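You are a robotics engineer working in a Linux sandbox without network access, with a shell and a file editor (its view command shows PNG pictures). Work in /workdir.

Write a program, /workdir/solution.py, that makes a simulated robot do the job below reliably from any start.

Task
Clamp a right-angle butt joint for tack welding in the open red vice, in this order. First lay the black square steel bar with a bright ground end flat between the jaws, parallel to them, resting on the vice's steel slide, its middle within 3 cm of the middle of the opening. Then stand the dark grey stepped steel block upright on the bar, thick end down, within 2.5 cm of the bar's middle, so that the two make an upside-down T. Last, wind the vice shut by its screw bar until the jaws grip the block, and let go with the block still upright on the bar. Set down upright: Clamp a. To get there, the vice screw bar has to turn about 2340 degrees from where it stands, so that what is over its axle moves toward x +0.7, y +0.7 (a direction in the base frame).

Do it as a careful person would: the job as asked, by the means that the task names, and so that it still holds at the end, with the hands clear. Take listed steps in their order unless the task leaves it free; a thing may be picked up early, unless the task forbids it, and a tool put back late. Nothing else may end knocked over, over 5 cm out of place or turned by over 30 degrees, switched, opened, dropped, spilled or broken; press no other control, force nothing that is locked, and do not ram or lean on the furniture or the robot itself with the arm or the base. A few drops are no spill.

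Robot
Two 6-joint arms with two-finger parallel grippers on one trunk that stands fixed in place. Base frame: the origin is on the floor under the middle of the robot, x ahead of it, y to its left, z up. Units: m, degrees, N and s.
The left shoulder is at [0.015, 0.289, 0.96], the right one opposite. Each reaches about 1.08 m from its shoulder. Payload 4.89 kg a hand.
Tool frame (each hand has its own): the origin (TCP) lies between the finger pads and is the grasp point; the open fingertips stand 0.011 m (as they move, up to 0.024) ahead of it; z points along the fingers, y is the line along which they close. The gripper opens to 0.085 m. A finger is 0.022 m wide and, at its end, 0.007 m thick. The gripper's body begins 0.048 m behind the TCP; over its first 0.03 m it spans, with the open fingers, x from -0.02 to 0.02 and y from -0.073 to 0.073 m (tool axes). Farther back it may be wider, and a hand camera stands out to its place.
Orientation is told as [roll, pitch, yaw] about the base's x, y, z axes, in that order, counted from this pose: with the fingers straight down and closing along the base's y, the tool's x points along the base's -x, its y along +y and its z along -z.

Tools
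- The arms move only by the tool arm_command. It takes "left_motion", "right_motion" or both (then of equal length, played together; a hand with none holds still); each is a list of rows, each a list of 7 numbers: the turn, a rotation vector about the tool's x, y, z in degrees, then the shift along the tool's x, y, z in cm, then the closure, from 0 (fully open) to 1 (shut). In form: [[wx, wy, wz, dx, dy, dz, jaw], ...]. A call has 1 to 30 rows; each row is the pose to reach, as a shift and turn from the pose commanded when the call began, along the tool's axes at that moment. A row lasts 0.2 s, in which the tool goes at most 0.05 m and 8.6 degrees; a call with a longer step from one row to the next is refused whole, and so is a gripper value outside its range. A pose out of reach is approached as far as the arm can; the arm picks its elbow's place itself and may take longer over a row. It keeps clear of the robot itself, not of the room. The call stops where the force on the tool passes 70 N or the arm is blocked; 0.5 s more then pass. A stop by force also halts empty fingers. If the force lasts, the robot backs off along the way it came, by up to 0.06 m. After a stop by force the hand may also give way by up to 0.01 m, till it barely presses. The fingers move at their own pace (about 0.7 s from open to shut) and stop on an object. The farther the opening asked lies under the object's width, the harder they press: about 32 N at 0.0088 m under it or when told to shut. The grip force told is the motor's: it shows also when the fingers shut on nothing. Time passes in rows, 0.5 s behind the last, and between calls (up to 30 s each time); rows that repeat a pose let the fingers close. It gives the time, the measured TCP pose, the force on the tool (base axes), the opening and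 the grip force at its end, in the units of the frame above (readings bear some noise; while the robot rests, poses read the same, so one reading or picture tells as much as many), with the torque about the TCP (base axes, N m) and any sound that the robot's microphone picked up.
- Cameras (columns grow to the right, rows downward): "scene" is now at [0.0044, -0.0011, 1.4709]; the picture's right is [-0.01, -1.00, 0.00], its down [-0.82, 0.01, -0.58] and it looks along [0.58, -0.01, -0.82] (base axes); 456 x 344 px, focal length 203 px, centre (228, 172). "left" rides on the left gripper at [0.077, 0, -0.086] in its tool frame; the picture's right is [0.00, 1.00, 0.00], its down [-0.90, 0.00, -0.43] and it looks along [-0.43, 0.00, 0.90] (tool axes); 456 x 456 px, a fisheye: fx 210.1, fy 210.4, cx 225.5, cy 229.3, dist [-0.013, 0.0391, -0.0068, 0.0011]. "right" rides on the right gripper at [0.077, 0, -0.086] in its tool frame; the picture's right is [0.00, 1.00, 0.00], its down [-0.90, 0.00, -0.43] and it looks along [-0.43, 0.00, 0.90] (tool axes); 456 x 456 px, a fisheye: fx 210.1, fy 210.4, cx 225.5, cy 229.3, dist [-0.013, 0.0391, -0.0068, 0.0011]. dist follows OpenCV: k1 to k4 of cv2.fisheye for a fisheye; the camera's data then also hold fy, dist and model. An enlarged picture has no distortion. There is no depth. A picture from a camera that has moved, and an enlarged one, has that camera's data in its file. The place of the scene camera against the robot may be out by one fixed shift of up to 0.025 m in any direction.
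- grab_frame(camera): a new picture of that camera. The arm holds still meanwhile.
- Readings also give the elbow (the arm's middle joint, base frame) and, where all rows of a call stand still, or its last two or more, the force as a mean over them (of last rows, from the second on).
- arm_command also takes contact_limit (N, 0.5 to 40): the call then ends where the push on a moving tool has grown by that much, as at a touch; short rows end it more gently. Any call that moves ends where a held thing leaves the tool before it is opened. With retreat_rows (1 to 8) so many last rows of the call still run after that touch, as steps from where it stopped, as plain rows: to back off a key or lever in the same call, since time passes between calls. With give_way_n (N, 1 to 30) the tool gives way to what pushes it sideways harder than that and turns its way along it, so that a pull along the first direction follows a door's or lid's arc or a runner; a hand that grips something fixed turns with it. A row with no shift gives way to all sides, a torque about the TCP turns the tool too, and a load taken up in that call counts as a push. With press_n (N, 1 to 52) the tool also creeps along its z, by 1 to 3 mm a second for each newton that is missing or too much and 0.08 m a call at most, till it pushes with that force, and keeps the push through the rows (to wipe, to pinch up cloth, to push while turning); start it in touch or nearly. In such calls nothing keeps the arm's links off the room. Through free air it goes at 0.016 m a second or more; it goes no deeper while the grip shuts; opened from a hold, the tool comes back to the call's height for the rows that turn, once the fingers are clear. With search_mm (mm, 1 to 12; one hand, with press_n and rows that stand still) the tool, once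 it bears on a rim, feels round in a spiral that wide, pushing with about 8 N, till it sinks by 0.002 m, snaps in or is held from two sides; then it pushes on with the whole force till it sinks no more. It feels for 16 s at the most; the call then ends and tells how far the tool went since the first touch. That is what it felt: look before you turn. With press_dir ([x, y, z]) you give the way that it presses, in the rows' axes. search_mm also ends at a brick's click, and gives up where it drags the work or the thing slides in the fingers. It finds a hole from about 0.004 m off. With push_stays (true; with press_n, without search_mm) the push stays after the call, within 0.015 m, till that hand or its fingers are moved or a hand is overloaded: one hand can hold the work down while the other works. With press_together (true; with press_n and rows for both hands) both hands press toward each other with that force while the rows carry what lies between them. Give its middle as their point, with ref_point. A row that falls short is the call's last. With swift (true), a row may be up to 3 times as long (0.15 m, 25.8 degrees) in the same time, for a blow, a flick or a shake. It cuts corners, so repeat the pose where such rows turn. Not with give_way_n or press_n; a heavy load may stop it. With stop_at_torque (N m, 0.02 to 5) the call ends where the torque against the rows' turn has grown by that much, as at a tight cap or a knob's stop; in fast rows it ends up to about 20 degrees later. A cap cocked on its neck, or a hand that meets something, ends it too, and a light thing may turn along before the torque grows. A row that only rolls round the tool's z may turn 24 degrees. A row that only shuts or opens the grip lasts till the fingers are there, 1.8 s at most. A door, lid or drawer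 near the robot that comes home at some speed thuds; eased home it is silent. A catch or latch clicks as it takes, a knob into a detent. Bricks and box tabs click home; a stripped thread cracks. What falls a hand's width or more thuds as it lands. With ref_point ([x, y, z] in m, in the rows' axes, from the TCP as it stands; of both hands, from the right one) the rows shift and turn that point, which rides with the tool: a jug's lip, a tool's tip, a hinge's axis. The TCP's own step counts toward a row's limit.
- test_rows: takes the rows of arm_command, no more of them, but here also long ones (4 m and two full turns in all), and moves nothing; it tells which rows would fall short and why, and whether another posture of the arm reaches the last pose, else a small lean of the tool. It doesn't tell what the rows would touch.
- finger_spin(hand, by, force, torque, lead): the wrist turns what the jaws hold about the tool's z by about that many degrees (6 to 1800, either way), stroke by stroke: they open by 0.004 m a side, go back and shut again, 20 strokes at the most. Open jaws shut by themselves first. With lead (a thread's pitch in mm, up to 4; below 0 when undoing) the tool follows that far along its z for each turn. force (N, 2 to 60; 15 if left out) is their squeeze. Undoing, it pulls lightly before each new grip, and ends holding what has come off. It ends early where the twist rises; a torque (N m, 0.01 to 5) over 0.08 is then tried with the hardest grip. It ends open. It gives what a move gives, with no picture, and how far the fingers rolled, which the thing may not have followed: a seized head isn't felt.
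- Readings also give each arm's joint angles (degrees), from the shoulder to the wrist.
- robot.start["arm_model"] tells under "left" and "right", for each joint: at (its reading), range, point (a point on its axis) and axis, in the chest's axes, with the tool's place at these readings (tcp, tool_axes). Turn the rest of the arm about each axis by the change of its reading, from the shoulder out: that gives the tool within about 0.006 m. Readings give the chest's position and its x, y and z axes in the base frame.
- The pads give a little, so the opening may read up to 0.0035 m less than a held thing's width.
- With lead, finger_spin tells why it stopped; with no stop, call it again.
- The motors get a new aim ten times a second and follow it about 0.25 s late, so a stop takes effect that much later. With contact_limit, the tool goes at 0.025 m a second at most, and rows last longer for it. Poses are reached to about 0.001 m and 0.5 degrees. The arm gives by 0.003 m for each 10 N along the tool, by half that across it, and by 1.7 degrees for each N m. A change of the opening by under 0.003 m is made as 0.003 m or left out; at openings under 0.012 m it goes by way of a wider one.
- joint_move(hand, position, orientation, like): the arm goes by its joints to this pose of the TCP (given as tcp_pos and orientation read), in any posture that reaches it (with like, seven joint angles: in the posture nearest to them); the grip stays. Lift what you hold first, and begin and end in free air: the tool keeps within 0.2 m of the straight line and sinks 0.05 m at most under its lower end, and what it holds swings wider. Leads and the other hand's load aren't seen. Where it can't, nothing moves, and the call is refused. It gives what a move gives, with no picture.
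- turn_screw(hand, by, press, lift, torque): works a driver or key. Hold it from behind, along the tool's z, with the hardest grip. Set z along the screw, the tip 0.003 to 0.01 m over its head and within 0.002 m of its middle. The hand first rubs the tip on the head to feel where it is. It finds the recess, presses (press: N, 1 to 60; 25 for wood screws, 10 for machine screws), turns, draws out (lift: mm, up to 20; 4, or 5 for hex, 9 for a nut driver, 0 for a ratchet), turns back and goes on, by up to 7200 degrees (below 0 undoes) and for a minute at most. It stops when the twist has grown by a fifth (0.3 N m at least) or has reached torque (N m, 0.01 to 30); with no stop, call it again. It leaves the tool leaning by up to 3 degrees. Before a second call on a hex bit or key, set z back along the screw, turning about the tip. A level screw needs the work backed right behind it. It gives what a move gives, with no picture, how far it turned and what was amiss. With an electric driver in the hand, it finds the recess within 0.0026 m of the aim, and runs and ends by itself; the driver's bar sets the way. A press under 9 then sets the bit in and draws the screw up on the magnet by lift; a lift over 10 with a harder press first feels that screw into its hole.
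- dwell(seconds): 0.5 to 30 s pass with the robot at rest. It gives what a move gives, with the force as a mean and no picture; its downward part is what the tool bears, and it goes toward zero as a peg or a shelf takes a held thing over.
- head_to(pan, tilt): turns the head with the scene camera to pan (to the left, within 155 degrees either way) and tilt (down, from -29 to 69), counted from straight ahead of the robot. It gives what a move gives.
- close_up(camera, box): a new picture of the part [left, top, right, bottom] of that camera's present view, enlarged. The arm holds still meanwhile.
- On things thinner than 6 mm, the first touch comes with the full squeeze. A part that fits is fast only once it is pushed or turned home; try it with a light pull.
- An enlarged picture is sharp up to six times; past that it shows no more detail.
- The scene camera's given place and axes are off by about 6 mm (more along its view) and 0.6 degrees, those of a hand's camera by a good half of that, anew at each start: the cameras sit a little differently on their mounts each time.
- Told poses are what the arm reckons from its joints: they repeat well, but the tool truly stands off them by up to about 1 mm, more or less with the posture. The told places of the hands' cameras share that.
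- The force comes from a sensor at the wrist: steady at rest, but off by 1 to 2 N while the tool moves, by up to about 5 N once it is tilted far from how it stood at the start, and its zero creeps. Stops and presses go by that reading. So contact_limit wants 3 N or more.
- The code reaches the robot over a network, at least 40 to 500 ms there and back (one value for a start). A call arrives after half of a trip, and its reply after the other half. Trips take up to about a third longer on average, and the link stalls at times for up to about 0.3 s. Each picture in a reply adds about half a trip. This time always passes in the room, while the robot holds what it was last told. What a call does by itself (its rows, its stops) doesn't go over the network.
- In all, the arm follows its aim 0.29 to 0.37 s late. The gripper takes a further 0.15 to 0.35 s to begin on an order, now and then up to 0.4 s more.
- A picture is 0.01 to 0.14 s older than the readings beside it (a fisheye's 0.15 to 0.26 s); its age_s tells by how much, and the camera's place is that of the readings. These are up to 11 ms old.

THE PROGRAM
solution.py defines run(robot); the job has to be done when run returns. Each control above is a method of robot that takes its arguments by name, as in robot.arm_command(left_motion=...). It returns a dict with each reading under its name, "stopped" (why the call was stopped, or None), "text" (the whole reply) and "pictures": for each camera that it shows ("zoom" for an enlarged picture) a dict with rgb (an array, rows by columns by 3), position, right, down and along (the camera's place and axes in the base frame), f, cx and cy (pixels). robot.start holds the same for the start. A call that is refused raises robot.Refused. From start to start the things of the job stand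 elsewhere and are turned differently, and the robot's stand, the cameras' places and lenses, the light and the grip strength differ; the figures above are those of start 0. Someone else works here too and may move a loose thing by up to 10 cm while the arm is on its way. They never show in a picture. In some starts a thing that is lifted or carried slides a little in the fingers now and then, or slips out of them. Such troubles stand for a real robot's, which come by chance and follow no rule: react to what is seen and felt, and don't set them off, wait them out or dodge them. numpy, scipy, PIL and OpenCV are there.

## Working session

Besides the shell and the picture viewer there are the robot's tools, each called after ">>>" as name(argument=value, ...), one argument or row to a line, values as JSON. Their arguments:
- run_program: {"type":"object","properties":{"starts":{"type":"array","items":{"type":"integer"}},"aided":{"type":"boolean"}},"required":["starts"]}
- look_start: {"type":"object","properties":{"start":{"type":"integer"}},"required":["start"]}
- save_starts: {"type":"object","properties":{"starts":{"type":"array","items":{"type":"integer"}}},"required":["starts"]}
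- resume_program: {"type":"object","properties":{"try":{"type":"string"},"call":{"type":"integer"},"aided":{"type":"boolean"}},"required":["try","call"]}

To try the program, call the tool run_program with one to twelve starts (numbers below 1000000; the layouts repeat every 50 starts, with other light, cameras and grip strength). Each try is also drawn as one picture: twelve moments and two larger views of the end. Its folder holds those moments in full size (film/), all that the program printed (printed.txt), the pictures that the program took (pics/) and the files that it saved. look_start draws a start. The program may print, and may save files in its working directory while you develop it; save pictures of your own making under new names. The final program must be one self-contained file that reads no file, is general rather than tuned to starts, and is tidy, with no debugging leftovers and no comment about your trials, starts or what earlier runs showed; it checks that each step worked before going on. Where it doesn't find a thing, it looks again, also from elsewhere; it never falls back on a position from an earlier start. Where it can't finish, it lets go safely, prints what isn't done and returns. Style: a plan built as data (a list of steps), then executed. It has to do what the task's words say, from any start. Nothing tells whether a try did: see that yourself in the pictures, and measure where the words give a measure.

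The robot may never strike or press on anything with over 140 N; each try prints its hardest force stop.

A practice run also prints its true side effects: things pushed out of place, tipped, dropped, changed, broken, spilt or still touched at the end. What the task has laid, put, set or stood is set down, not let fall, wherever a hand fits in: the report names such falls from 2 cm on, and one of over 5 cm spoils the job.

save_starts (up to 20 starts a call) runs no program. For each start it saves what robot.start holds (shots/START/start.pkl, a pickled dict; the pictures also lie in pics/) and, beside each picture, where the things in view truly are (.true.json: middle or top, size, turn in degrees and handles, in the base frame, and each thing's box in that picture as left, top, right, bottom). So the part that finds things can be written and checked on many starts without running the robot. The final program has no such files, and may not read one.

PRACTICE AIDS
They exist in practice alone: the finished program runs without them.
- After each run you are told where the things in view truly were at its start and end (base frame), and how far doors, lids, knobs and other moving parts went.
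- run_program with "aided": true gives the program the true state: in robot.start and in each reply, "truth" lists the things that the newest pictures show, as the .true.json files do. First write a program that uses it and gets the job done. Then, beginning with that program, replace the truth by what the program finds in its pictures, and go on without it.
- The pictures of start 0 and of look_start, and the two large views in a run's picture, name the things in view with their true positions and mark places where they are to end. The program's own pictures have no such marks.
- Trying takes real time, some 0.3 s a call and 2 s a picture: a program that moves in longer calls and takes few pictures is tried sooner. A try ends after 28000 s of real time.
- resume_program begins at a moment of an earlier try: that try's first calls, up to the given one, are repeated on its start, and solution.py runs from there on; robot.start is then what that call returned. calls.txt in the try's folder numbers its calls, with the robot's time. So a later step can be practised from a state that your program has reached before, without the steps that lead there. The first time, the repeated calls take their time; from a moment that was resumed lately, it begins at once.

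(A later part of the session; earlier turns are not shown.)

```bash
cd /workdir; cat src/p0_doc* src/p1_geometry* src/p2_shapes* src/p4_arm*
```

```text
"""Clamp a right-angle butt joint in the red vice: lay the bar, stand the block on it, wind the jaws shut.

The things are found by fitting their shapes to the edges in the hand cameras' pictures. The job is the
list PLAN at the end of this file: each step has an action and a check, and run() always works on the
first step whose check fails, so that whatever slips or is moved is fetched again.
"""
from collections import Counter, namedtuple
from functools import lru_cache
from itertools import product

import cv2
import numpy as np
from scipy import ndimage
from scipy.spatial import ConvexHull, cKDTree
from scipy.spatial.transform import Rotation

MM = 0.001


class Trouble(Exception):
    """A step did not go as it should; the message says what was seen or felt."""


class Impasse(Trouble):
    """A thing is not to be seen from any side, or no hand gets at it."""


# --------------------------------------------------------------------------- poses (4 x 4 matrices)

def make_pose(position, axes):
    pose = np.eye(4)
    pose[:3, :3], pose[:3, 3] = axes, position
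    return pose


def shift(x=0.0, y=0.0, z=0.0):
    return make_pose((x, y, z), np.eye(3))


def turn(x=0.0, y=0.0, z=0.0):
    """The turn by a rotation vector in degrees."""
    return make_pose((0, 0, 0), Rotation.from_rotvec((x, y, z), degrees=True).as_matrix())


def apply(pose, points):
    return np.asarray(points) @ np.swapaxes(pose[..., :3, :3], -1, -2) + pose[..., None, :3, 3]


def inverse(pose):
    return np.linalg.inv(pose)


def heading(direction):
    return np.degrees(np.arctan2(direction[1], direction[0]))


def levelled(pose):
    """The pose turned so that the axis nearest to the vertical is vertical."""
    axis = pose[:3, np.abs(pose[2, :3]).argmax()]
    upright = Rotation.align_vectors([(0, 0, np.sign(axis[2]))], [axis])[0]
    return make_pose(pose[:3, 3], upright.as_matrix() @ pose[:3, :3])


DOWN = turn(y=180)  # the tool with its fingers straight down, closing along y


# --------------------------------------------------------------------------- shapes of the things

Shade = namedtuple("Shade", "red light")
RED, BRIGHT, GREY, BLACK = Shade(1, 1), Shade(0, 2), Shade(0, 1), Shade(0, 0)


class Solid:
    """A convex piece, given by corners (x, half width in y, z) in mm, with points along its edges."""

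    def __init__(self, shade, corners):
        self.shade = shade
        self.corners = MM * np.array([(x, side * y, z) for x, y, z in corners for side in (1, -1)])
        hull = ConvexHull(self.corners)
        self.planes = np.unique(hull.equations.round(6), axis=0)
        samples = []
        for i, triangle in enumerate(hull.simplices):
            for k, j in enumerate(hull.neighbors[i]):
                normals = hull.equations[[i, j], :3]
                if j > i and normals[0] @ normals[1] < 0.999:
                    p, q = self.corners[np.delete(triangle, k)]
                    length = np.linalg.norm(q - p)
                    for along in np.arange(2.5 * MM, min(length, 0.2) - 2 * MM, 3 * MM):
                        samples.append([p + (q - p) * along / length, (q - p) / length, *normals])
        self.edges = np.array(samples).reshape(-1, 4, 3)

    def holds(self, points, margin=0.0):
        return (points @ self.planes[:, :3].T + self.planes[:, 3]).max(axis=-1) <= margin

    def distances(self, origin, rays):
        """How far each ray runs till it meets the solid; infinite where it misses."""
        rate = rays @ self.planes[:, :3].T + 1e-12
        run = -(self.planes[:, :3] @ origin + self.planes[:, 3]) / rate
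        enter = np.where(rate < 0, run, 0).max(axis=1)
        leave = np.where(rate > 0, run, np.inf).min(axis=1)
        return np.where(enter < leave, enter, np.inf)


def box(shade, x0, x1, half, z0, z1):
    return Solid(shade, [(x, half, z) for x in (x0, x1) for z in (z0, z1)])


Body = namedtuple("Body", "solids pose")

# The vice's frame lies at the middle of the fixed jaw's top edge, x pointing away from the screw bar, z up.
# The moving jaw's frame is the same, shifted back by the gap.
BENCH_Z, SLIDE_Z, AXLE_Z, BENCH_EDGE_X = -124.5 * MM, -63 * MM, -78.5 * MM, -10 * MM
FIXED_JAW = [
    box(GREY, 0, 7.5, 71, -22, 0),
    box(RED, 7.5, 25, 70.5, -26, -1),
    Solid(RED, [(8, 37.5, 0), (36, 37.5, 0), (52, 38, -57), (8, 38, -57)]),
    box(RED, 8, 113.5, 39.5, -124.5, -56.5),
    Solid(RED, [(x, y, z) for z in (-124.5, -112)
                for x, y in ((-8.5, 67), (-3.5, 79.5), (8.5, 84.5), (103, 84.5), (115, 79.5), (120, 67))])]
MOVING_JAW = [
    box(GREY, -7.5, 0, 71, -22, 0),
    box(RED, -25, -7.5, 70.5, -26, -1),
    Solid(RED, [(-8, 36.5, 0), (-33.5, 36.5, 0), (-55, 35.5, -55), (-55, 35.5, -95), (-8, 36, -95)]),
    box(GREY, -10, 90, 21.5, -94, -63)]
BENCH_TOP = Body([box(BRIGHT, -10, 800, 900, -150, -124.5)], shift(y=0.785))
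SCREW_BAR_X, THREAD_PITCH = -75 * MM, 6 * MM
SCREW_BAR_SWEEP = [box(GREY, -87, -55, 80, -160, 2)]


def section(x, half, chamfer):
    return [(x, y, side * z) for side in (1, -1) for y, z in ((half, half - chamfer), (half - chamfer, half))]


# A part's frame lies at its middle. Its rests are the ways it can lie on the bench, the proper one first.
Part = namedtuple("Part", "name solids half rests")
PROPER = np.eye(4)
BAR = Part(
    "bar",
    [Solid(BLACK, section(-48.8, 16, 3.7) + section(38.3, 16, 3.7) + section(48.7, 10, 2)),
     Solid(BRIGHT, section(-48.8, 15.5, 3.7) + section(-49.8, 14.5, 3.7))],
    MM * np.array([49.5, 16.5, 16.5]),
    [PROPER, turn(y=-90)])
BLOCK = Part(
    "block",
    [box(GREY, -15, 15.2, 17.5, -43.5, 3.7),
     Solid(GREY, [(-15.2, 17.5, 3.7), (3.9, 17.5, 3.7), (-15.6, 17.5, 42.2), (-2.5, 17.5, 37.6)])],
    MM * np.array([15.5, 18, 43.5]),
    [PROPER, turn(y=90), turn(y=-90), turn(x=90), turn(x=-90)])


def resting(part, rest):
    """A part's pose in one of its rests, above the point of the surface that bears it."""
    return shift(z=np.abs(rest[2, :3]) @ part.half) @ rest


def holds(solids, points, margin=0.0):
    return np.any([solid.holds(points, margin) for solid in solids], axis=0)


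def lattice(*axes):
    return np.stack(np.meshgrid(*axes, indexing="ij"), axis=-1)


def fill(body, step=3 * MM):
    """Points all over a body's surface."""
    clouds = []
    for solid in body.solids:
        spans = zip(solid.corners.min(axis=0), solid.corners.max(axis=0))
        points = lattice(*(np.linspace(low, high, int((high - low) / step) + 2) for low, high in spans)).reshape(-1, 3)
        clouds.append(points[solid.holds(points, 0.5 * MM) & ~solid.holds(points, -step)])
    return apply(body.pose, np.vstack(clouds))


class Vice(namedtuple("Vice", "pose gap")):
    """The vice as it stands: its frame and the gap between its jaws."""

    def at(self, x=0.0, y=0.0, z=0.0):
        return self.pose @ shift(x, y, z)

    def jaws(self):
        return [Body(FIXED_JAW, self.pose), Body(MOVING_JAW, self.at(-self.gap))]

    def with_bench(self):
        return [*self.jaws(), Body(BENCH_TOP.solids, self.pose @ BENCH_TOP.pose)]

    def local(self, pose):
        return inverse(self.pose) @ pose

    def in_gap(self, pose):
        return bool(self.local(pose)[0, 3] < BENCH_EDGE_X)


# --------------------------------------------------------------------------- the arms

OPEN, SHUT = 0.085, 0.0


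def hand_pose(position, yaw, lean=0.0):
    """The tool at a position, facing along yaw, its fingers leaning that way from straight down."""
    return shift(*position) @ turn(z=yaw) @ turn(y=-lean) @ DOWN


def split(poses):
    """Tool poses as position, lean (a rotation vector) and roll; blending these never winds up the wrist."""
    fingers = poses[:, :3, 2]
    lean = np.cross((0, 0, -1), fingers) / np.sinc(np.arccos(np.clip(-fingers[:, 2:], -1, 1)) / np.pi)
    level = Rotation.from_rotvec(-lean).as_matrix() @ poses[:, :3, :3]
    return np.column_stack([poses[:, :3, 3], lean, np.arctan2(-level[:, 1, 0], -level[:, 0, 0])])


def join(values):
    poses = np.tile(DOWN, (len(values), 1, 1))
    turned = Rotation.from_rotvec(values[:, 3:6]) * Rotation.from_rotvec(values[:, 6:] * (0, 0, 1))
    poses[:, :3, :3], poses[:, :3, 3] = turned.as_matrix() @ DOWN[:3, :3], values[:, :3]
    return poses


def line(start, goal, step, degrees=7.0):
    """Poses from start (left out) to goal, no farther apart than a step and so many degrees."""
    first, last = split(np.array([start, goal]))
    way = last - first
    angle = np.degrees(np.linalg.norm(way[3:6]) + abs(way[6]))
    count = int(max(np.linalg.norm(way[:3]) / step, angle / degrees)) + 1
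    return list(join(first + np.arange(1, count + 1)[:, None] / count * way))


class Linkage:
    """An arm's kinematics, worked for many postures at once."""

    def __init__(self, start, side):
        model = start["arm_model"][side]
        chest = make_pose(start["chest position"], np.transpose(start["chest axes"]))
        self.joints = np.flatnonzero(np.any(model["axis"], axis=1))
        self.zero = np.array(model["at"])[self.joints]
        self.low, self.high = (np.array(model["range"])[self.joints] + (12, -12)).T
        self.points = apply(chest, model["point"])[self.joints]
        self.axes = np.array(model["axis"])[self.joints] @ chest[:3, :3].T
        self.tool = chest @ make_pose(model["tcp"], np.transpose(model["tool_axes"]))

    def forward(self, angles):
        """The tool's poses, and a point on each joint's axis with that axis."""
        pose, points, axes = np.tile(np.eye(4), (len(angles), 1, 1)), [], []
        for point, axis, angle in zip(self.points, self.axes, (angles - self.zero).T):
            points.append(apply(pose, [point])[:, 0])
            axes.append(pose[:, :3, :3] @ axis)
            step = np.tile(np.eye(4), (len(angles), 1, 1))
            step[:, :3, :3] = Rotation.from_rotvec(angle[:, None] * axis, degrees=True).as_matrix()
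            step[:, :3, 3] = point - step[:, :3, :3] @ point
            pose = pose @ step
        return pose @ self.tool, np.stack(points, axis=1), np.stack(axes, axis=1)

    def solve(self, goals, angles):
        """Joint angles for the goals, sought from nearby ones, and whether each goal is met."""
        for _ in range(8):
            tool, points, axes = self.forward(angles)
            twist = Rotation.from_matrix(goals[:, :3, :3] @ np.swapaxes(tool[:, :3, :3], 1, 2)).as_rotvec()
            error = np.column_stack([goals[:, :3, 3] - tool[:, :3, 3], 0.3 * twist])
            rates = np.concatenate([np.cross(axes, tool[:, None, :3, 3] - points), 0.3 * axes], axis=2)
            change = np.linalg.solve(rates @ np.swapaxes(rates, 1, 2) + 2e-4 * np.eye(6), rates @ error[..., None])
            angles = np.clip(angles + np.clip(np.degrees(change[..., 0]), -25, 25), self.low, self.high)
        return angles, np.linalg.norm(error, axis=1) < MM


class Arm:
    """One arm with its gripper and camera, moved by poses in the base frame."""

    def __init__(self, robot, side):
        self.robot, self.side = robot, side
        self.linkage = Linkage(robot.start, side)
        self.opening = OPEN
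        self.note(robot.start)
        self.lens = robot.start["pictures"][side]
        self.camera = inverse(self.pose) @ Picture(self.lens, side).told
        self.mount = np.eye(4)  # where the camera truly sits, from where it is told to sit

    def note(self, reply):
        told = {key[len(self.side) + 1:]: value for key, value in reply.items() if key.startswith(self.side + "_")}
        axes = Rotation.from_euler("xyz", told["orientation"], degrees=True).as_matrix() @ DOWN[:3, :3]
        self.pose = make_pose(told["tcp_pos"], axes)
        self.force, self.width = np.array(told["force"]), told["gripper_width"]
        self.angles = np.array(told["joint angles"])[self.linkage.joints]

    def motion(self, poses):
        steps = inverse(self.pose) @ np.array(poses)
        rows = np.column_stack([Rotation.from_matrix(steps[:, :3, :3]).as_rotvec(degrees=True),
                                100 * steps[:, :3, 3], np.full(len(steps), 1 - self.opening / OPEN)])
        return {self.side + "_motion": rows.tolist()}

    def reaches(self, route):
        """Whether the robot finds the whole route within reach and clear of itself."""
        poses = [pose for start, goal in zip([self.pose, *route], route) for pose in line(start, goal, 1.0, 90.0)]
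        return "every row is in reach" in self.robot.test_rows(**self.motion(poses))["text"]

    def play(self, poses, **options):
        """Run through the poses. Tells whether a touch that was asked for ended the motion."""
        for first in range(0, len(poses), 30):
            reply = self.robot.arm_command(**self.motion(poses[first:first + 30]), **options)
            self.note(reply)
            if reply["stopped"]:
                if "as much as was asked" in reply["stopped"]:
                    return True
                raise Trouble(reply["stopped"])
        return False

    def follow(self, way, step):
        """Go through the poses of a way; each is repeated, so that no corner is cut."""
        legs = [[*line(start, goal, step), goal] for start, goal in zip([self.pose, *way], way)]
        self.play(sum(legs, [])[:-1])
        if way and np.linalg.norm(self.pose[:3, 3] - way[-1][:3, 3]) > 0.01:
            raise Trouble(f"the {self.side} hand fell short of its goal")

    def move(self, goal, step=0.04):
        self.follow([goal], step)

    def feel(self, goal, limit, step=0.004):
        """Go slowly toward the goal; tells whether the hand met something on the way."""
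        return self.play(line(self.pose, goal, step, 2.0), contact_limit=limit)

    def grip(self, opening):
        self.opening = opening
        self.play([self.pose])

    def holds(self):
        return self.opening == SHUT and self.width > 0.025

    def look(self, target, degrees):
        """An enlarged picture that spans so many degrees to each side of a point."""
        self.note(self.robot.dwell(seconds=0.5))
        x, y, z = apply(inverse(self.pose @ self.camera), [target])[0]
        middle = np.array([self.lens["cx"], self.lens["cy"]]) + self.lens["f"] * np.arctan2((x, y), z)
        half = self.lens["f"] * np.radians(degrees)
        frame = np.clip([*(middle - half), *(middle + half)], 0, len(self.lens["rgb"]) - 1)
        reply = self.robot.close_up(camera=self.side, box=[int(value) for value in frame])
        picture = Picture(reply["pictures"]["zoom"], self.side)
        picture.eye = picture.told @ self.mount
        return picture
```

```bash
cd /workdir; cat src/p6_job*
```

```text
# --------------------------------------------------------------------------- the job

PARKED = {"left": hand_pose((0.38, 0.52, 1.13), 0), "right": hand_pose((0.38, -0.52, 1.13), 0)}
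HEAD_VIEWS = ((0, 48), (-35, 48), (35, 48), (0, 25), (-70, 45), (70, 45))  # pan, tilt
VICE_VIEWS = ((90, 0), (90, 28), (0, 0), (-90, 0), (-90, 28))  # heading and lean in the vice's frame
JAW_VIEWS = (((90, 0), (50, 30), (-10, 32)), ((-90, 15), (20, 10)))  # two rounds, the second from elsewhere
STRAY_VIEWS = ((90, 0), (90, 28), (55, 35), (25, 30), (0, 0), (-15, 35), (-50, 35), (-90, 28))
BENCH_VIEWS = (  # arm, the spot looked at, heading, lean; again in two rounds
    (("right", (0.16, 0.0), 0, 15), ("right", (0.22, 0.15), 90, 10),
     ("left", (0.15, 0.24), 10, 20), ("left", (0.15, 0.45), 30, 25)),
    (("left", (0.08, 0.35), 90, 20), ("left", (0.08, 0.15), -60, 10),
     ("right", (0.12, 0.25), 60, 15), ("right", (0.15, -0.03), 60, 0)))

# The slide carries both parts along with the moving jaw, so they go this far from its face.
BAR_FROM_JAW, BLOCK_FROM_JAW = 17.5 * MM, 21 * MM
BAR_Z = SLIDE_Z + BAR.half[2]
BLOCK_Z = BAR_Z + BAR.half[2] + BLOCK.half[2]
GAP_ON_BLOCK = 2 * BLOCK.half[0]
ON_EDGE, MOST_ROLLS = turn(x=57), 7

# The shut fingers turn the screw bar like a peg: its radius, its depth before the moving jaw, its way of leaning.
PEG_RADIUS, PEG_X, PEG_AXES = 56 * MM, -65.5 * MM, turn(x=-43) @ hand_pose((0, 0, 0), 0, 59)


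def off_axis(direction):
    """How many degrees a direction is turned from the x axis, either way along it."""
    return (heading(direction) + 90) % 180 - 90


class Job:
    """What is known of the work, with the actions and the checks that the plan is made of."""

    def __init__(self, robot):
        self.robot = robot
        self.arms = {side: Arm(robot, side) for side in PARKED}
        self.vice, self.calibrated = None, False
        self.survey = None
        self.in_vice = {}  # by name, the parts' poses in the vice's frame
        self.set_down = set()  # the parts that a hand has set down in the vice
        self.markings, self.bar_rolled, self.rolls = None, False, 0
        self.failed_grasps = []
        self.wound_tight = False

    # ---- keeping the arms out of the way

    def park(self, arm):
        """Take an arm out of the way; a load that it still holds is first lowered till something bears it."""
        if arm.holds():
            arm.feel(shift(z=-0.3) @ arm.pose, 4)
            arm.grip(arm.width + 0.012)
        if not np.allclose(arm.pose, PARKED[arm.side], atol=0.02):
            if arm.pose[2, 3] < 1.0:
                arm.play(line(arm.pose, shift(z=0.06) @ arm.pose, 0.02))
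                arm.play(line(arm.pose, at_height(shift(-0.06) @ arm.pose, max(1.0, arm.pose[2, 3])), 0.04))
            arm.opening = OPEN
            arm.move(PARKED[arm.side])

    def use(self, side):
        """One arm, with the other parked."""
        for arm in self.arms.values():
            if arm.side != side:
                self.park(arm)
        return self.arms[side]

    def clear_hands(self):
        for arm in sorted(self.arms.values(), key=lambda arm: arm.pose[2, 3]):
            self.park(arm)

    def take_stock(self):
        """After a trouble, get the hands clear and see anew what lies in the vice."""
        self.survey = None
        self.clear_hands()
        if self.calibrated:
            self.inspect()

    # ---- looking

    def views(self, side, target, angles, distance, degrees):
        """Pictures of a point in the vice's frame from those of the headings and leans that the arm reaches."""
        arm, pictures = self.use(side), []
        for yaw, lean in angles:
            pose = self.vice.pose @ hand_pose(target, yaw, lean) @ shift(z=-distance)
            if arm.reaches([pose]):
                arm.opening = OPEN
                arm.move(pose)
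                pictures.append(arm.look(self.vice.at(*target)[:3, 3], degrees))
        return pictures

    def find_vice(self):
        self.clear_hands()
        for pan, tilt in HEAD_VIEWS:
            self.robot.head_to(pan=pan, tilt=tilt)
            scene = Picture(self.robot.grab_frame(camera="scene")["pictures"]["scene"], "scene")
            mask = red_patch(scene, 1.0)
            if mask is None:
                continue
            middle = meet_level(scene, middle_of(mask), 0.8)
            for side, yaw in (("left", 0), ("right", 30)):
                arm, above = self.use(side), hand_pose(middle + (0, 0, 0.31), yaw)
                if arm.reaches([above]):
                    arm.move(above)
                    picture = arm.look(middle, 34)
                    mask = red_patch(picture, 0.4)
                    if mask is not None:
                        vice, _, support = rough_vice(picture, mask, meet_level(picture, middle_of(mask), 0.8))
                        if support > 0.7:
                            self.vice = vice
                            return
            self.clear_hands()
        raise Impasse("the vice is not to be seen")

    def calibrate(self):
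        """Measure the vice closely, and on it how each hand's camera sits."""
        sides = ("left", "right")
        pictures = [picture for side in sides for picture in self.views(side, (-0.015, 0, -0.02), VICE_VIEWS, 0.17, 29)]
        vice, mounts, support = fit_vice(pictures, self.vice, sides, (10, 6, 3, 2))
        if support < 0.6:
            self.vice = None
            raise Trouble("from close by, the vice is not where it seemed to be")
        self.vice, self.calibrated = vice, True
        for side, mount in mounts.items():
            self.arms[side].mount = mount

    def locate(self, part):
        """Survey the bench, unless the last survey still holds and has the part in it.

        A bar between the jaws counts as centred, as the fingers fit in only there; they centre it in closing.
        """
        known = {name: self.vice.pose @ pose for name, pose in self.in_vice.items()}
        if part is BAR and "bar" in known:
            known["bar"] = min(self.bar_places(), key=lambda place: np.linalg.norm(place - known["bar"]))
        if self.survey is not None and part.name in self.survey.poses | known:
            self.survey.poses |= known
            return
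        pictures = []
        for views in BENCH_VIEWS:
            for side, spot, *angles in views:
                pictures += self.views(side, (*spot, BENCH_Z), [angles], 0.37, 36)
            survey = Survey(pictures, self.vice, known)
            if part.name in survey.poses:
                self.survey = survey
                return
        around = self.views("left", (0.03, 0, -0.05), STRAY_VIEWS, 0.22, 34)
        pose = Search(around, part, self.vice, survey.bodies()).pose()
        if pose is None:
            raise Impasse(f"the {part.name} is not to be seen, on the bench or about the vice")
        self.survey = Survey(pictures, self.vice, known | {part.name: pose})
        if not self.make_way(part):
            self.failed_grasps.clear()
            raise Impasse(f"no hand gets the {part.name} off the vice")

    def find_in_vice(self, pictures, part, height, yaws, backdrop):
        """A part's pose between the jaws, in the vice's frame; None if it is not seen there."""
        places = product(np.arange(-self.vice.gap + 0.016, -0.012, 0.01), (0, -0.02, 0.02), yaws)
        fits = [fit_part(pictures, part, self.vice.at(x, y, height) @ turn(z=yaw), backdrop, (8, 4, 2))
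                for x, y, yaw in places]
        pose = max(fits, key=lambda fit: fit[1])[0]
        pose, support = fit_part(pictures, part, pose, backdrop, (4, 3, 2), loose=True)
        return self.vice.local(pose) if support > 0.6 else None

    def inspect(self):
        """Look between the jaws, a second time from elsewhere if a part that was set down there is not seen."""
        pictures = []
        for angles in JAW_VIEWS:
            pictures += self.views("left", (-self.vice.gap / 2, 0, -0.01), angles, 0.16, 27)
            block = self.find_in_vice(pictures, BLOCK, BLOCK_Z, (0, 180), self.vice.with_bench())
            cover = [] if block is None else [Body(BLOCK.solids, self.vice.pose @ block)]
            bar = self.find_in_vice(pictures, BAR, BAR_Z, (90, -90), self.vice.with_bench() + cover)
            self.in_vice = {name: pose for name, pose in (("bar", bar), ("block", block)) if pose is not None}
            if self.set_down <= set(self.in_vice):
                return

    # ---- picking up and setting down

    def pick(self, part, transfer):
        """Take a part, with two close looks on the way in and a third that it lies in the fingers as planned."""
        arm, hold, pose = self.use(transfer.arm.side), transfer.hold, self.survey.poses[part.name]
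        backdrop = self.vice.with_bench() + self.survey.bodies(but=part)
        arm.move(approach(pose @ transfer.grip)[0])
        for stage in (1, 2):
            arm.move(approach(pose @ transfer.grip)[stage], 0.025)
            picture = arm.look(pose[:3, 3], 27)
            seen, support = fit_part([picture], part, pose, backdrop, (8, 4, 2))
            if (support < 0.4 or np.linalg.norm(seen[:3, 3] - pose[:3, 3]) > 0.012
                    or bare_share(picture, Body(part.solids, seen), self.vice) > 0.12):
                raise self.missed(pose @ transfer.grip, f"the {part.name} is not where it was seen")
            pose = pose if part is BAR and "bar" in self.in_vice else seen
        if part is BAR:
            self.check_markings(bar_markings(picture, seen), self.vice.in_gap(transfer.stations[-1]))
        grasp = pose @ transfer.grip
        arm.move(approach(grasp)[2])
        if not self.reach_in(arm, hold, grasp):
            self.withdraw(arm, hold)
            raise self.missed(grasp, f"the fingers met something on their way to the {part.name}")
        arm.grip(SHUT)
        if (abs(arm.width - hold.width) > 0.003
                or bare_share(arm.look(pose[:3, 3], 34), Body(part.solids, pose), self.vice) > 0.12):
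            self.withdraw(arm, hold)
            raise self.missed(grasp, f"the fingers did not close squarely on the {part.name}")

    def reach_in(self, arm, hold, grasp):
        """Feel the way to a grasp. Where the knuckles touch just short of it, the fingers narrow and go on."""
        for slack, short in ((hold.slack, 0.008), (0.003, 0.004)):
            arm.grip(hold.width + slack)
            if not arm.feel(grasp, 6, short / 2):
                return True
            if np.linalg.norm(arm.pose[:3, 3] - grasp[:3, 3]) > short:
                return False
        return True

    def missed(self, grasp, message):
        """The trouble for a grasp that failed, which is noted so that another is tried next."""
        self.failed_grasps.append(grasp)
        return Trouble(message)

    def check_markings(self, markings, bound_for_vice):
        """Note the bar's top side at first sight; later, tell from it whether a fall has rolled the bar over."""
        if self.markings is None:
            self.markings = markings
        elif likeness(markings, self.markings) > 0.6:
            self.rolls = 0
        elif bound_for_vice and self.rolls < MOST_ROLLS:
            self.bar_rolled = True
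            raise Trouble("the bar lies with another side up than before")

    def lower(self, arm, place):
        """Lower the hand till something bears it or its load; tells how far above the place that is."""
        touched = arm.pose[2, 3] > place[2, 3] + 0.01 and arm.feel(shift(z=0.007) @ place, 4)
        if not touched and not arm.feel(shift(z=-0.012) @ place, 4, MM):
            raise Trouble("there is nothing to rest on")
        return arm.pose[2, 3] - place[2, 3]

    def withdraw(self, arm, hold):
        arm.grip(max(hold.width, arm.width if arm.holds() else 0) + hold.slack)
        arm.play(line(arm.pose, arm.pose @ shift(z=-0.05), 0.012))

    def let_go(self, arm, hold):
        """Leave a part on what bears it. If the hand stands short of that, the part slides down in the eased grip."""
        if hold.short:
            arm.grip(arm.width - 0.5 * MM)
        else:
            arm.move(shift(z=-1.5 * MM) @ arm.pose)
        self.withdraw(arm, hold)

    def carry(self, part, transfer, sag):
        """Take a part to its goal, feeling the way over the last sag. If that fails, it goes back on the bench."""
        self.pick(part, transfer)
        self.in_vice.pop(part.name, None)
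        arm, grasp = transfer.arm, transfer.arm.pose
        *way, place = (station @ transfer.grip for station in transfer.stations)
        way[0], place = at_height(grasp, way[0][2, 3]), shift(z=transfer.hold.short) @ place
        try:
            arm.follow(way[:2], 0.02)
            arm.follow(way[2:], 0.03)
            if arm.pose[2, 3] > place[2, 3] + sag + 0.01:
                arm.move(shift(z=sag) @ place, 0.012)
            if self.lower(arm, place) > sag and arm.holds():
                raise Trouble(f"the {part.name} met something above its place")
            if not arm.holds():
                raise Trouble(f"the {part.name} slipped out of the fingers")
        except Trouble:
            if arm.holds():
                nearest = np.argmin([np.linalg.norm(pose[:3, 3] - arm.pose[:3, 3]) for pose in way])
                arm.follow(way[nearest::-1], 0.02)
                self.lower(arm, grasp)
                self.let_go(arm, transfer.hold)
            raise
        self.let_go(arm, transfer.hold)
        self.survey.poses[part.name] = transfer.stations[-1]

    def planner(self, part):
        self.clear_hands()
        return Planner(list(self.arms.values()), self.survey, part, self.failed_grasps)

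    def set_aside(self, part, rest):
        """Move a part to a free place on the bench; tells whether a way was found."""
        transfer = self.planner(part).aside(rest)
        if transfer:
            self.carry(part, transfer, 0.045)
        return transfer is not None

    def make_way(self, part):
        """Set a part aside properly, else as it lies, else move its neighbour; tells whether any of that was done."""
        poses = self.survey.poses
        lying = max(part.rests, key=lambda rest: rest[2, :3] @ poses[part.name][2, :3])
        moves = [(part, PROPER)] + [(part, lying)] * (lying is not PROPER)
        if part is BAR and "block" in poses and np.linalg.norm((poses["block"] - poses["bar"])[:3, 3]) < 0.18:
            moves.append((BLOCK, PROPER))
        return any(self.set_aside(*move) for move in moves)

    def fetch(self, part, goals):
        """Bring a part into the vice, by way of other places on the bench where no grip serves for that."""
        if self.wound_tight:
            raise Impasse(f"the vice is shut, but the {part.name} is not seen in its place")
        self.set_down.discard(part.name)
        self.locate(part)
        for _ in range(4):
            transfer = self.planner(part).into_vice(goals)
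            if transfer:
                self.carry(part, transfer, SAG[part.name])
                self.set_down.add(part.name)
                return
            if not self.make_way(part):
                break
        self.failed_grasps.clear()
        raise Impasse(f"no hand gets at the {part.name}")

    def bar_places(self):
        return [self.vice.at(-self.vice.gap / 2, 0, BAR_Z) @ turn(z=yaw) for yaw in (90, -90)]

    def push_bar(self, x):
        """Press on the bar with both fingertips and slide it, parallel to the jaws, to x in the vice's frame."""
        arm, bar = self.use("left"), self.in_vice["bar"]
        arm.opening = 0.026
        top = BAR_Z + BAR.half[2] + tip_reach(arm.opening)
        start = self.vice.pose @ hand_pose((*bar[:2, 3], top), off_axis(bar[:3, 1]))
        end = self.vice.pose @ hand_pose((x, 0, top), 0)
        arm.move(shift(z=0.07) @ start)
        arm.move(shift(z=0.03) @ start, 0.02)
        if abs(self.lower(arm, start)) > 0.005:
            raise Trouble("the fingertips did not meet the top of the bar")
        way = [arm.pose] * 5 + line(arm.pose, at_height(end, arm.pose[2, 3]), MM, 1.0)
        for first in range(0, len(way), 30):
            arm.play([at_height(pose, arm.pose[2, 3]) for pose in way[first:first + 30]], press_n=12)
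        arm.move(shift(z=0.08) @ arm.pose, 0.015)
        self.inspect()

    # ---- the steps

    def centre_bar(self):
        """Make room for the fingers on both sides of a bar that has fallen into the vice."""
        middle = -self.vice.gap / 2
        self.push_bar(middle + 1.5 * MM * np.sign(middle - self.in_vice["bar"][0, 3]))

    def roll_bar(self):
        """Bring the bar's next side up, by setting it down on an edge, past its tipping point."""
        self.bar_rolled = False
        self.locate(BAR)
        if not self.set_aside(BAR, ON_EDGE) and self.set_aside(BAR, PROPER):
            self.set_aside(BAR, ON_EDGE)
        self.survey, self.rolls = None, self.rolls + 1

    def lay_bar(self):
        self.fetch(BAR, self.bar_places())
        self.inspect()

    def draw_bar(self):
        self.push_bar(BAR_FROM_JAW - self.vice.gap)

    def stand_block(self):
        x, y = self.in_vice["bar"][:2, 3]
        place = self.vice.at(max(x, BLOCK_FROM_JAW - self.vice.gap), y, BLOCK_Z)
        self.fetch(BLOCK, [place @ turn(z=yaw) for yaw in (0, 180)])
        self.inspect()

    def wind(self):
        """Crank the screw bar round with the shut fingers till the jaws resist."""
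        arm, gap = self.use("left"), self.vice.gap

        def peg(angle, back=0.0):
            advance = THREAD_PITCH * max(0, angle - first - 40) / 360
            y, z = PEG_RADIUS * np.sin(np.radians(angle)), PEG_RADIUS * np.cos(np.radians(angle))
            return self.vice.at(PEG_X - gap + advance - back, y, AXLE_Z + z) @ PEG_AXES @ shift(z=-tip_reach(SHUT))

        first = -30
        arm.opening = SHUT
        arm.move(shift(z=0.17) @ peg(first, 0.07))
        for first in (-30, 15):
            arm.move(peg(first, 0.05))
            if not arm.feel(peg(first), 8):
                break
            arm.move(peg(first, 0.05))
        else:
            raise Trouble("the fingers do not get in beside the screw bar")
        try:
            last = first + 360 * (gap - GAP_ON_BLOCK) / THREAD_PITCH + 450
            self.wound_tight = arm.play([peg(angle) for angle in np.arange(first + 5, last, 5)], contact_limit=15)
        finally:
            x, y, z = self.vice.local(arm.pose @ shift(z=tip_reach(SHUT)))[:3, 3]
            self.vice = Vice(self.vice.pose, max(PEG_X - x, GAP_ON_BLOCK))
            backward = self.vice.pose[:3, :3] @ (0, AXLE_Z - z, y) / PEG_RADIUS
            arm.move(shift(*0.008 * backward) @ arm.pose, 0.004)
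            arm.move(shift(*-0.085 * self.vice.pose[:3, 0]) @ arm.pose, 0.02)
            arm.move(at_height(arm.pose, self.vice.pose[2, 3] + 0.15))
        self.inspect()

    # ---- the checks

    def vice_found(self):
        return self.vice is not None

    def cameras_calibrated(self):
        return self.calibrated

    def bar_within_grasp(self):
        bar = self.in_vice.get("bar")
        return bar is None or self.bar_lies() or (
            abs(bar[0, 3] + self.vice.gap / 2) + 0.011 * abs(bar[0, 0]) < 0.003 and abs(bar[1, 3]) < 0.006)

    def bar_right_side_up(self):
        return not self.bar_rolled

    def bar_lies(self):
        bar = self.in_vice.get("bar")
        return (bar is not None and "bar" in self.set_down and abs(bar[2, 0]) < 0.07 and abs(bar[2, 3] - BAR_Z) < 0.004
                and abs(off_axis(bar[:3, 1])) < (12 if "block" in self.in_vice else 6)
                and np.hypot(bar[0, 3] + self.vice.gap / 2, bar[1, 3]) < 0.03)

    def bar_drawn(self):
        x, y = self.in_vice["bar"][:2, 3]
        return "block" in self.in_vice or (x + self.vice.gap < BAR_FROM_JAW + 0.005 and abs(y) < 0.01)

    def block_stands(self):
        block, bar = self.in_vice.get("block"), self.in_vice["bar"]
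        return (block is not None and "block" in self.set_down and block[2, 2] > 0.995
                and abs(block[2, 3] - BLOCK_Z) < 0.004 and np.linalg.norm((block - bar)[:2, 3]) < 0.02)

    def block_clamped(self):
        return self.wound_tight and self.vice.gap < GAP_ON_BLOCK + 0.004


Step = namedtuple("Step", "name action check tries")
PLAN = [
    Step("find the vice", Job.find_vice, Job.vice_found, 3),
    Step("measure the vice and the cameras", Job.calibrate, Job.cameras_calibrated, 3),
    Step("free a bar that has fallen into the vice", Job.centre_bar, Job.bar_within_grasp, 8),
    Step("turn a bar back that has rolled over", Job.roll_bar, Job.bar_right_side_up, 25),
    Step("lay the bar on the slide", Job.lay_bar, Job.bar_lies, 40),
    Step("draw the bar to the moving jaw", Job.draw_bar, Job.bar_drawn, 8),
    Step("stand the block on the bar", Job.stand_block, Job.block_stands, 20),
    Step("wind the vice shut on the block", Job.wind, Job.block_clamped, 3),
]
MOST_IMPASSES = 3


def attempt(action, job):
    """Do an action. Gives the trouble that ended it, or None if it went through."""
    try:
        action(job)
    except (Trouble, job.robot.Refused) as trouble:
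        print(f"  {trouble}")
        return trouble
    return None


def run(robot):
    job, tries, impasses = Job(robot), Counter(), 0
    while True:
        step = next((step for step in PLAN if not step.check(job)), None)
        if step is None or tries[step] == step.tries or impasses == MOST_IMPASSES:
            break
        tries[step] += 1
        print(step.name)
        trouble = attempt(step.action, job)
        impasses += isinstance(trouble, Impasse)
        if trouble and all(attempt(Job.take_stock, job) for _ in range(3)):
            break
    attempt(Job.clear_hands, job)
    if step is None:
        print("The joint is clamped.")
    else:
        print("Not done: " + "; ".join(left.name for left in PLAN[PLAN.index(step):]))
```

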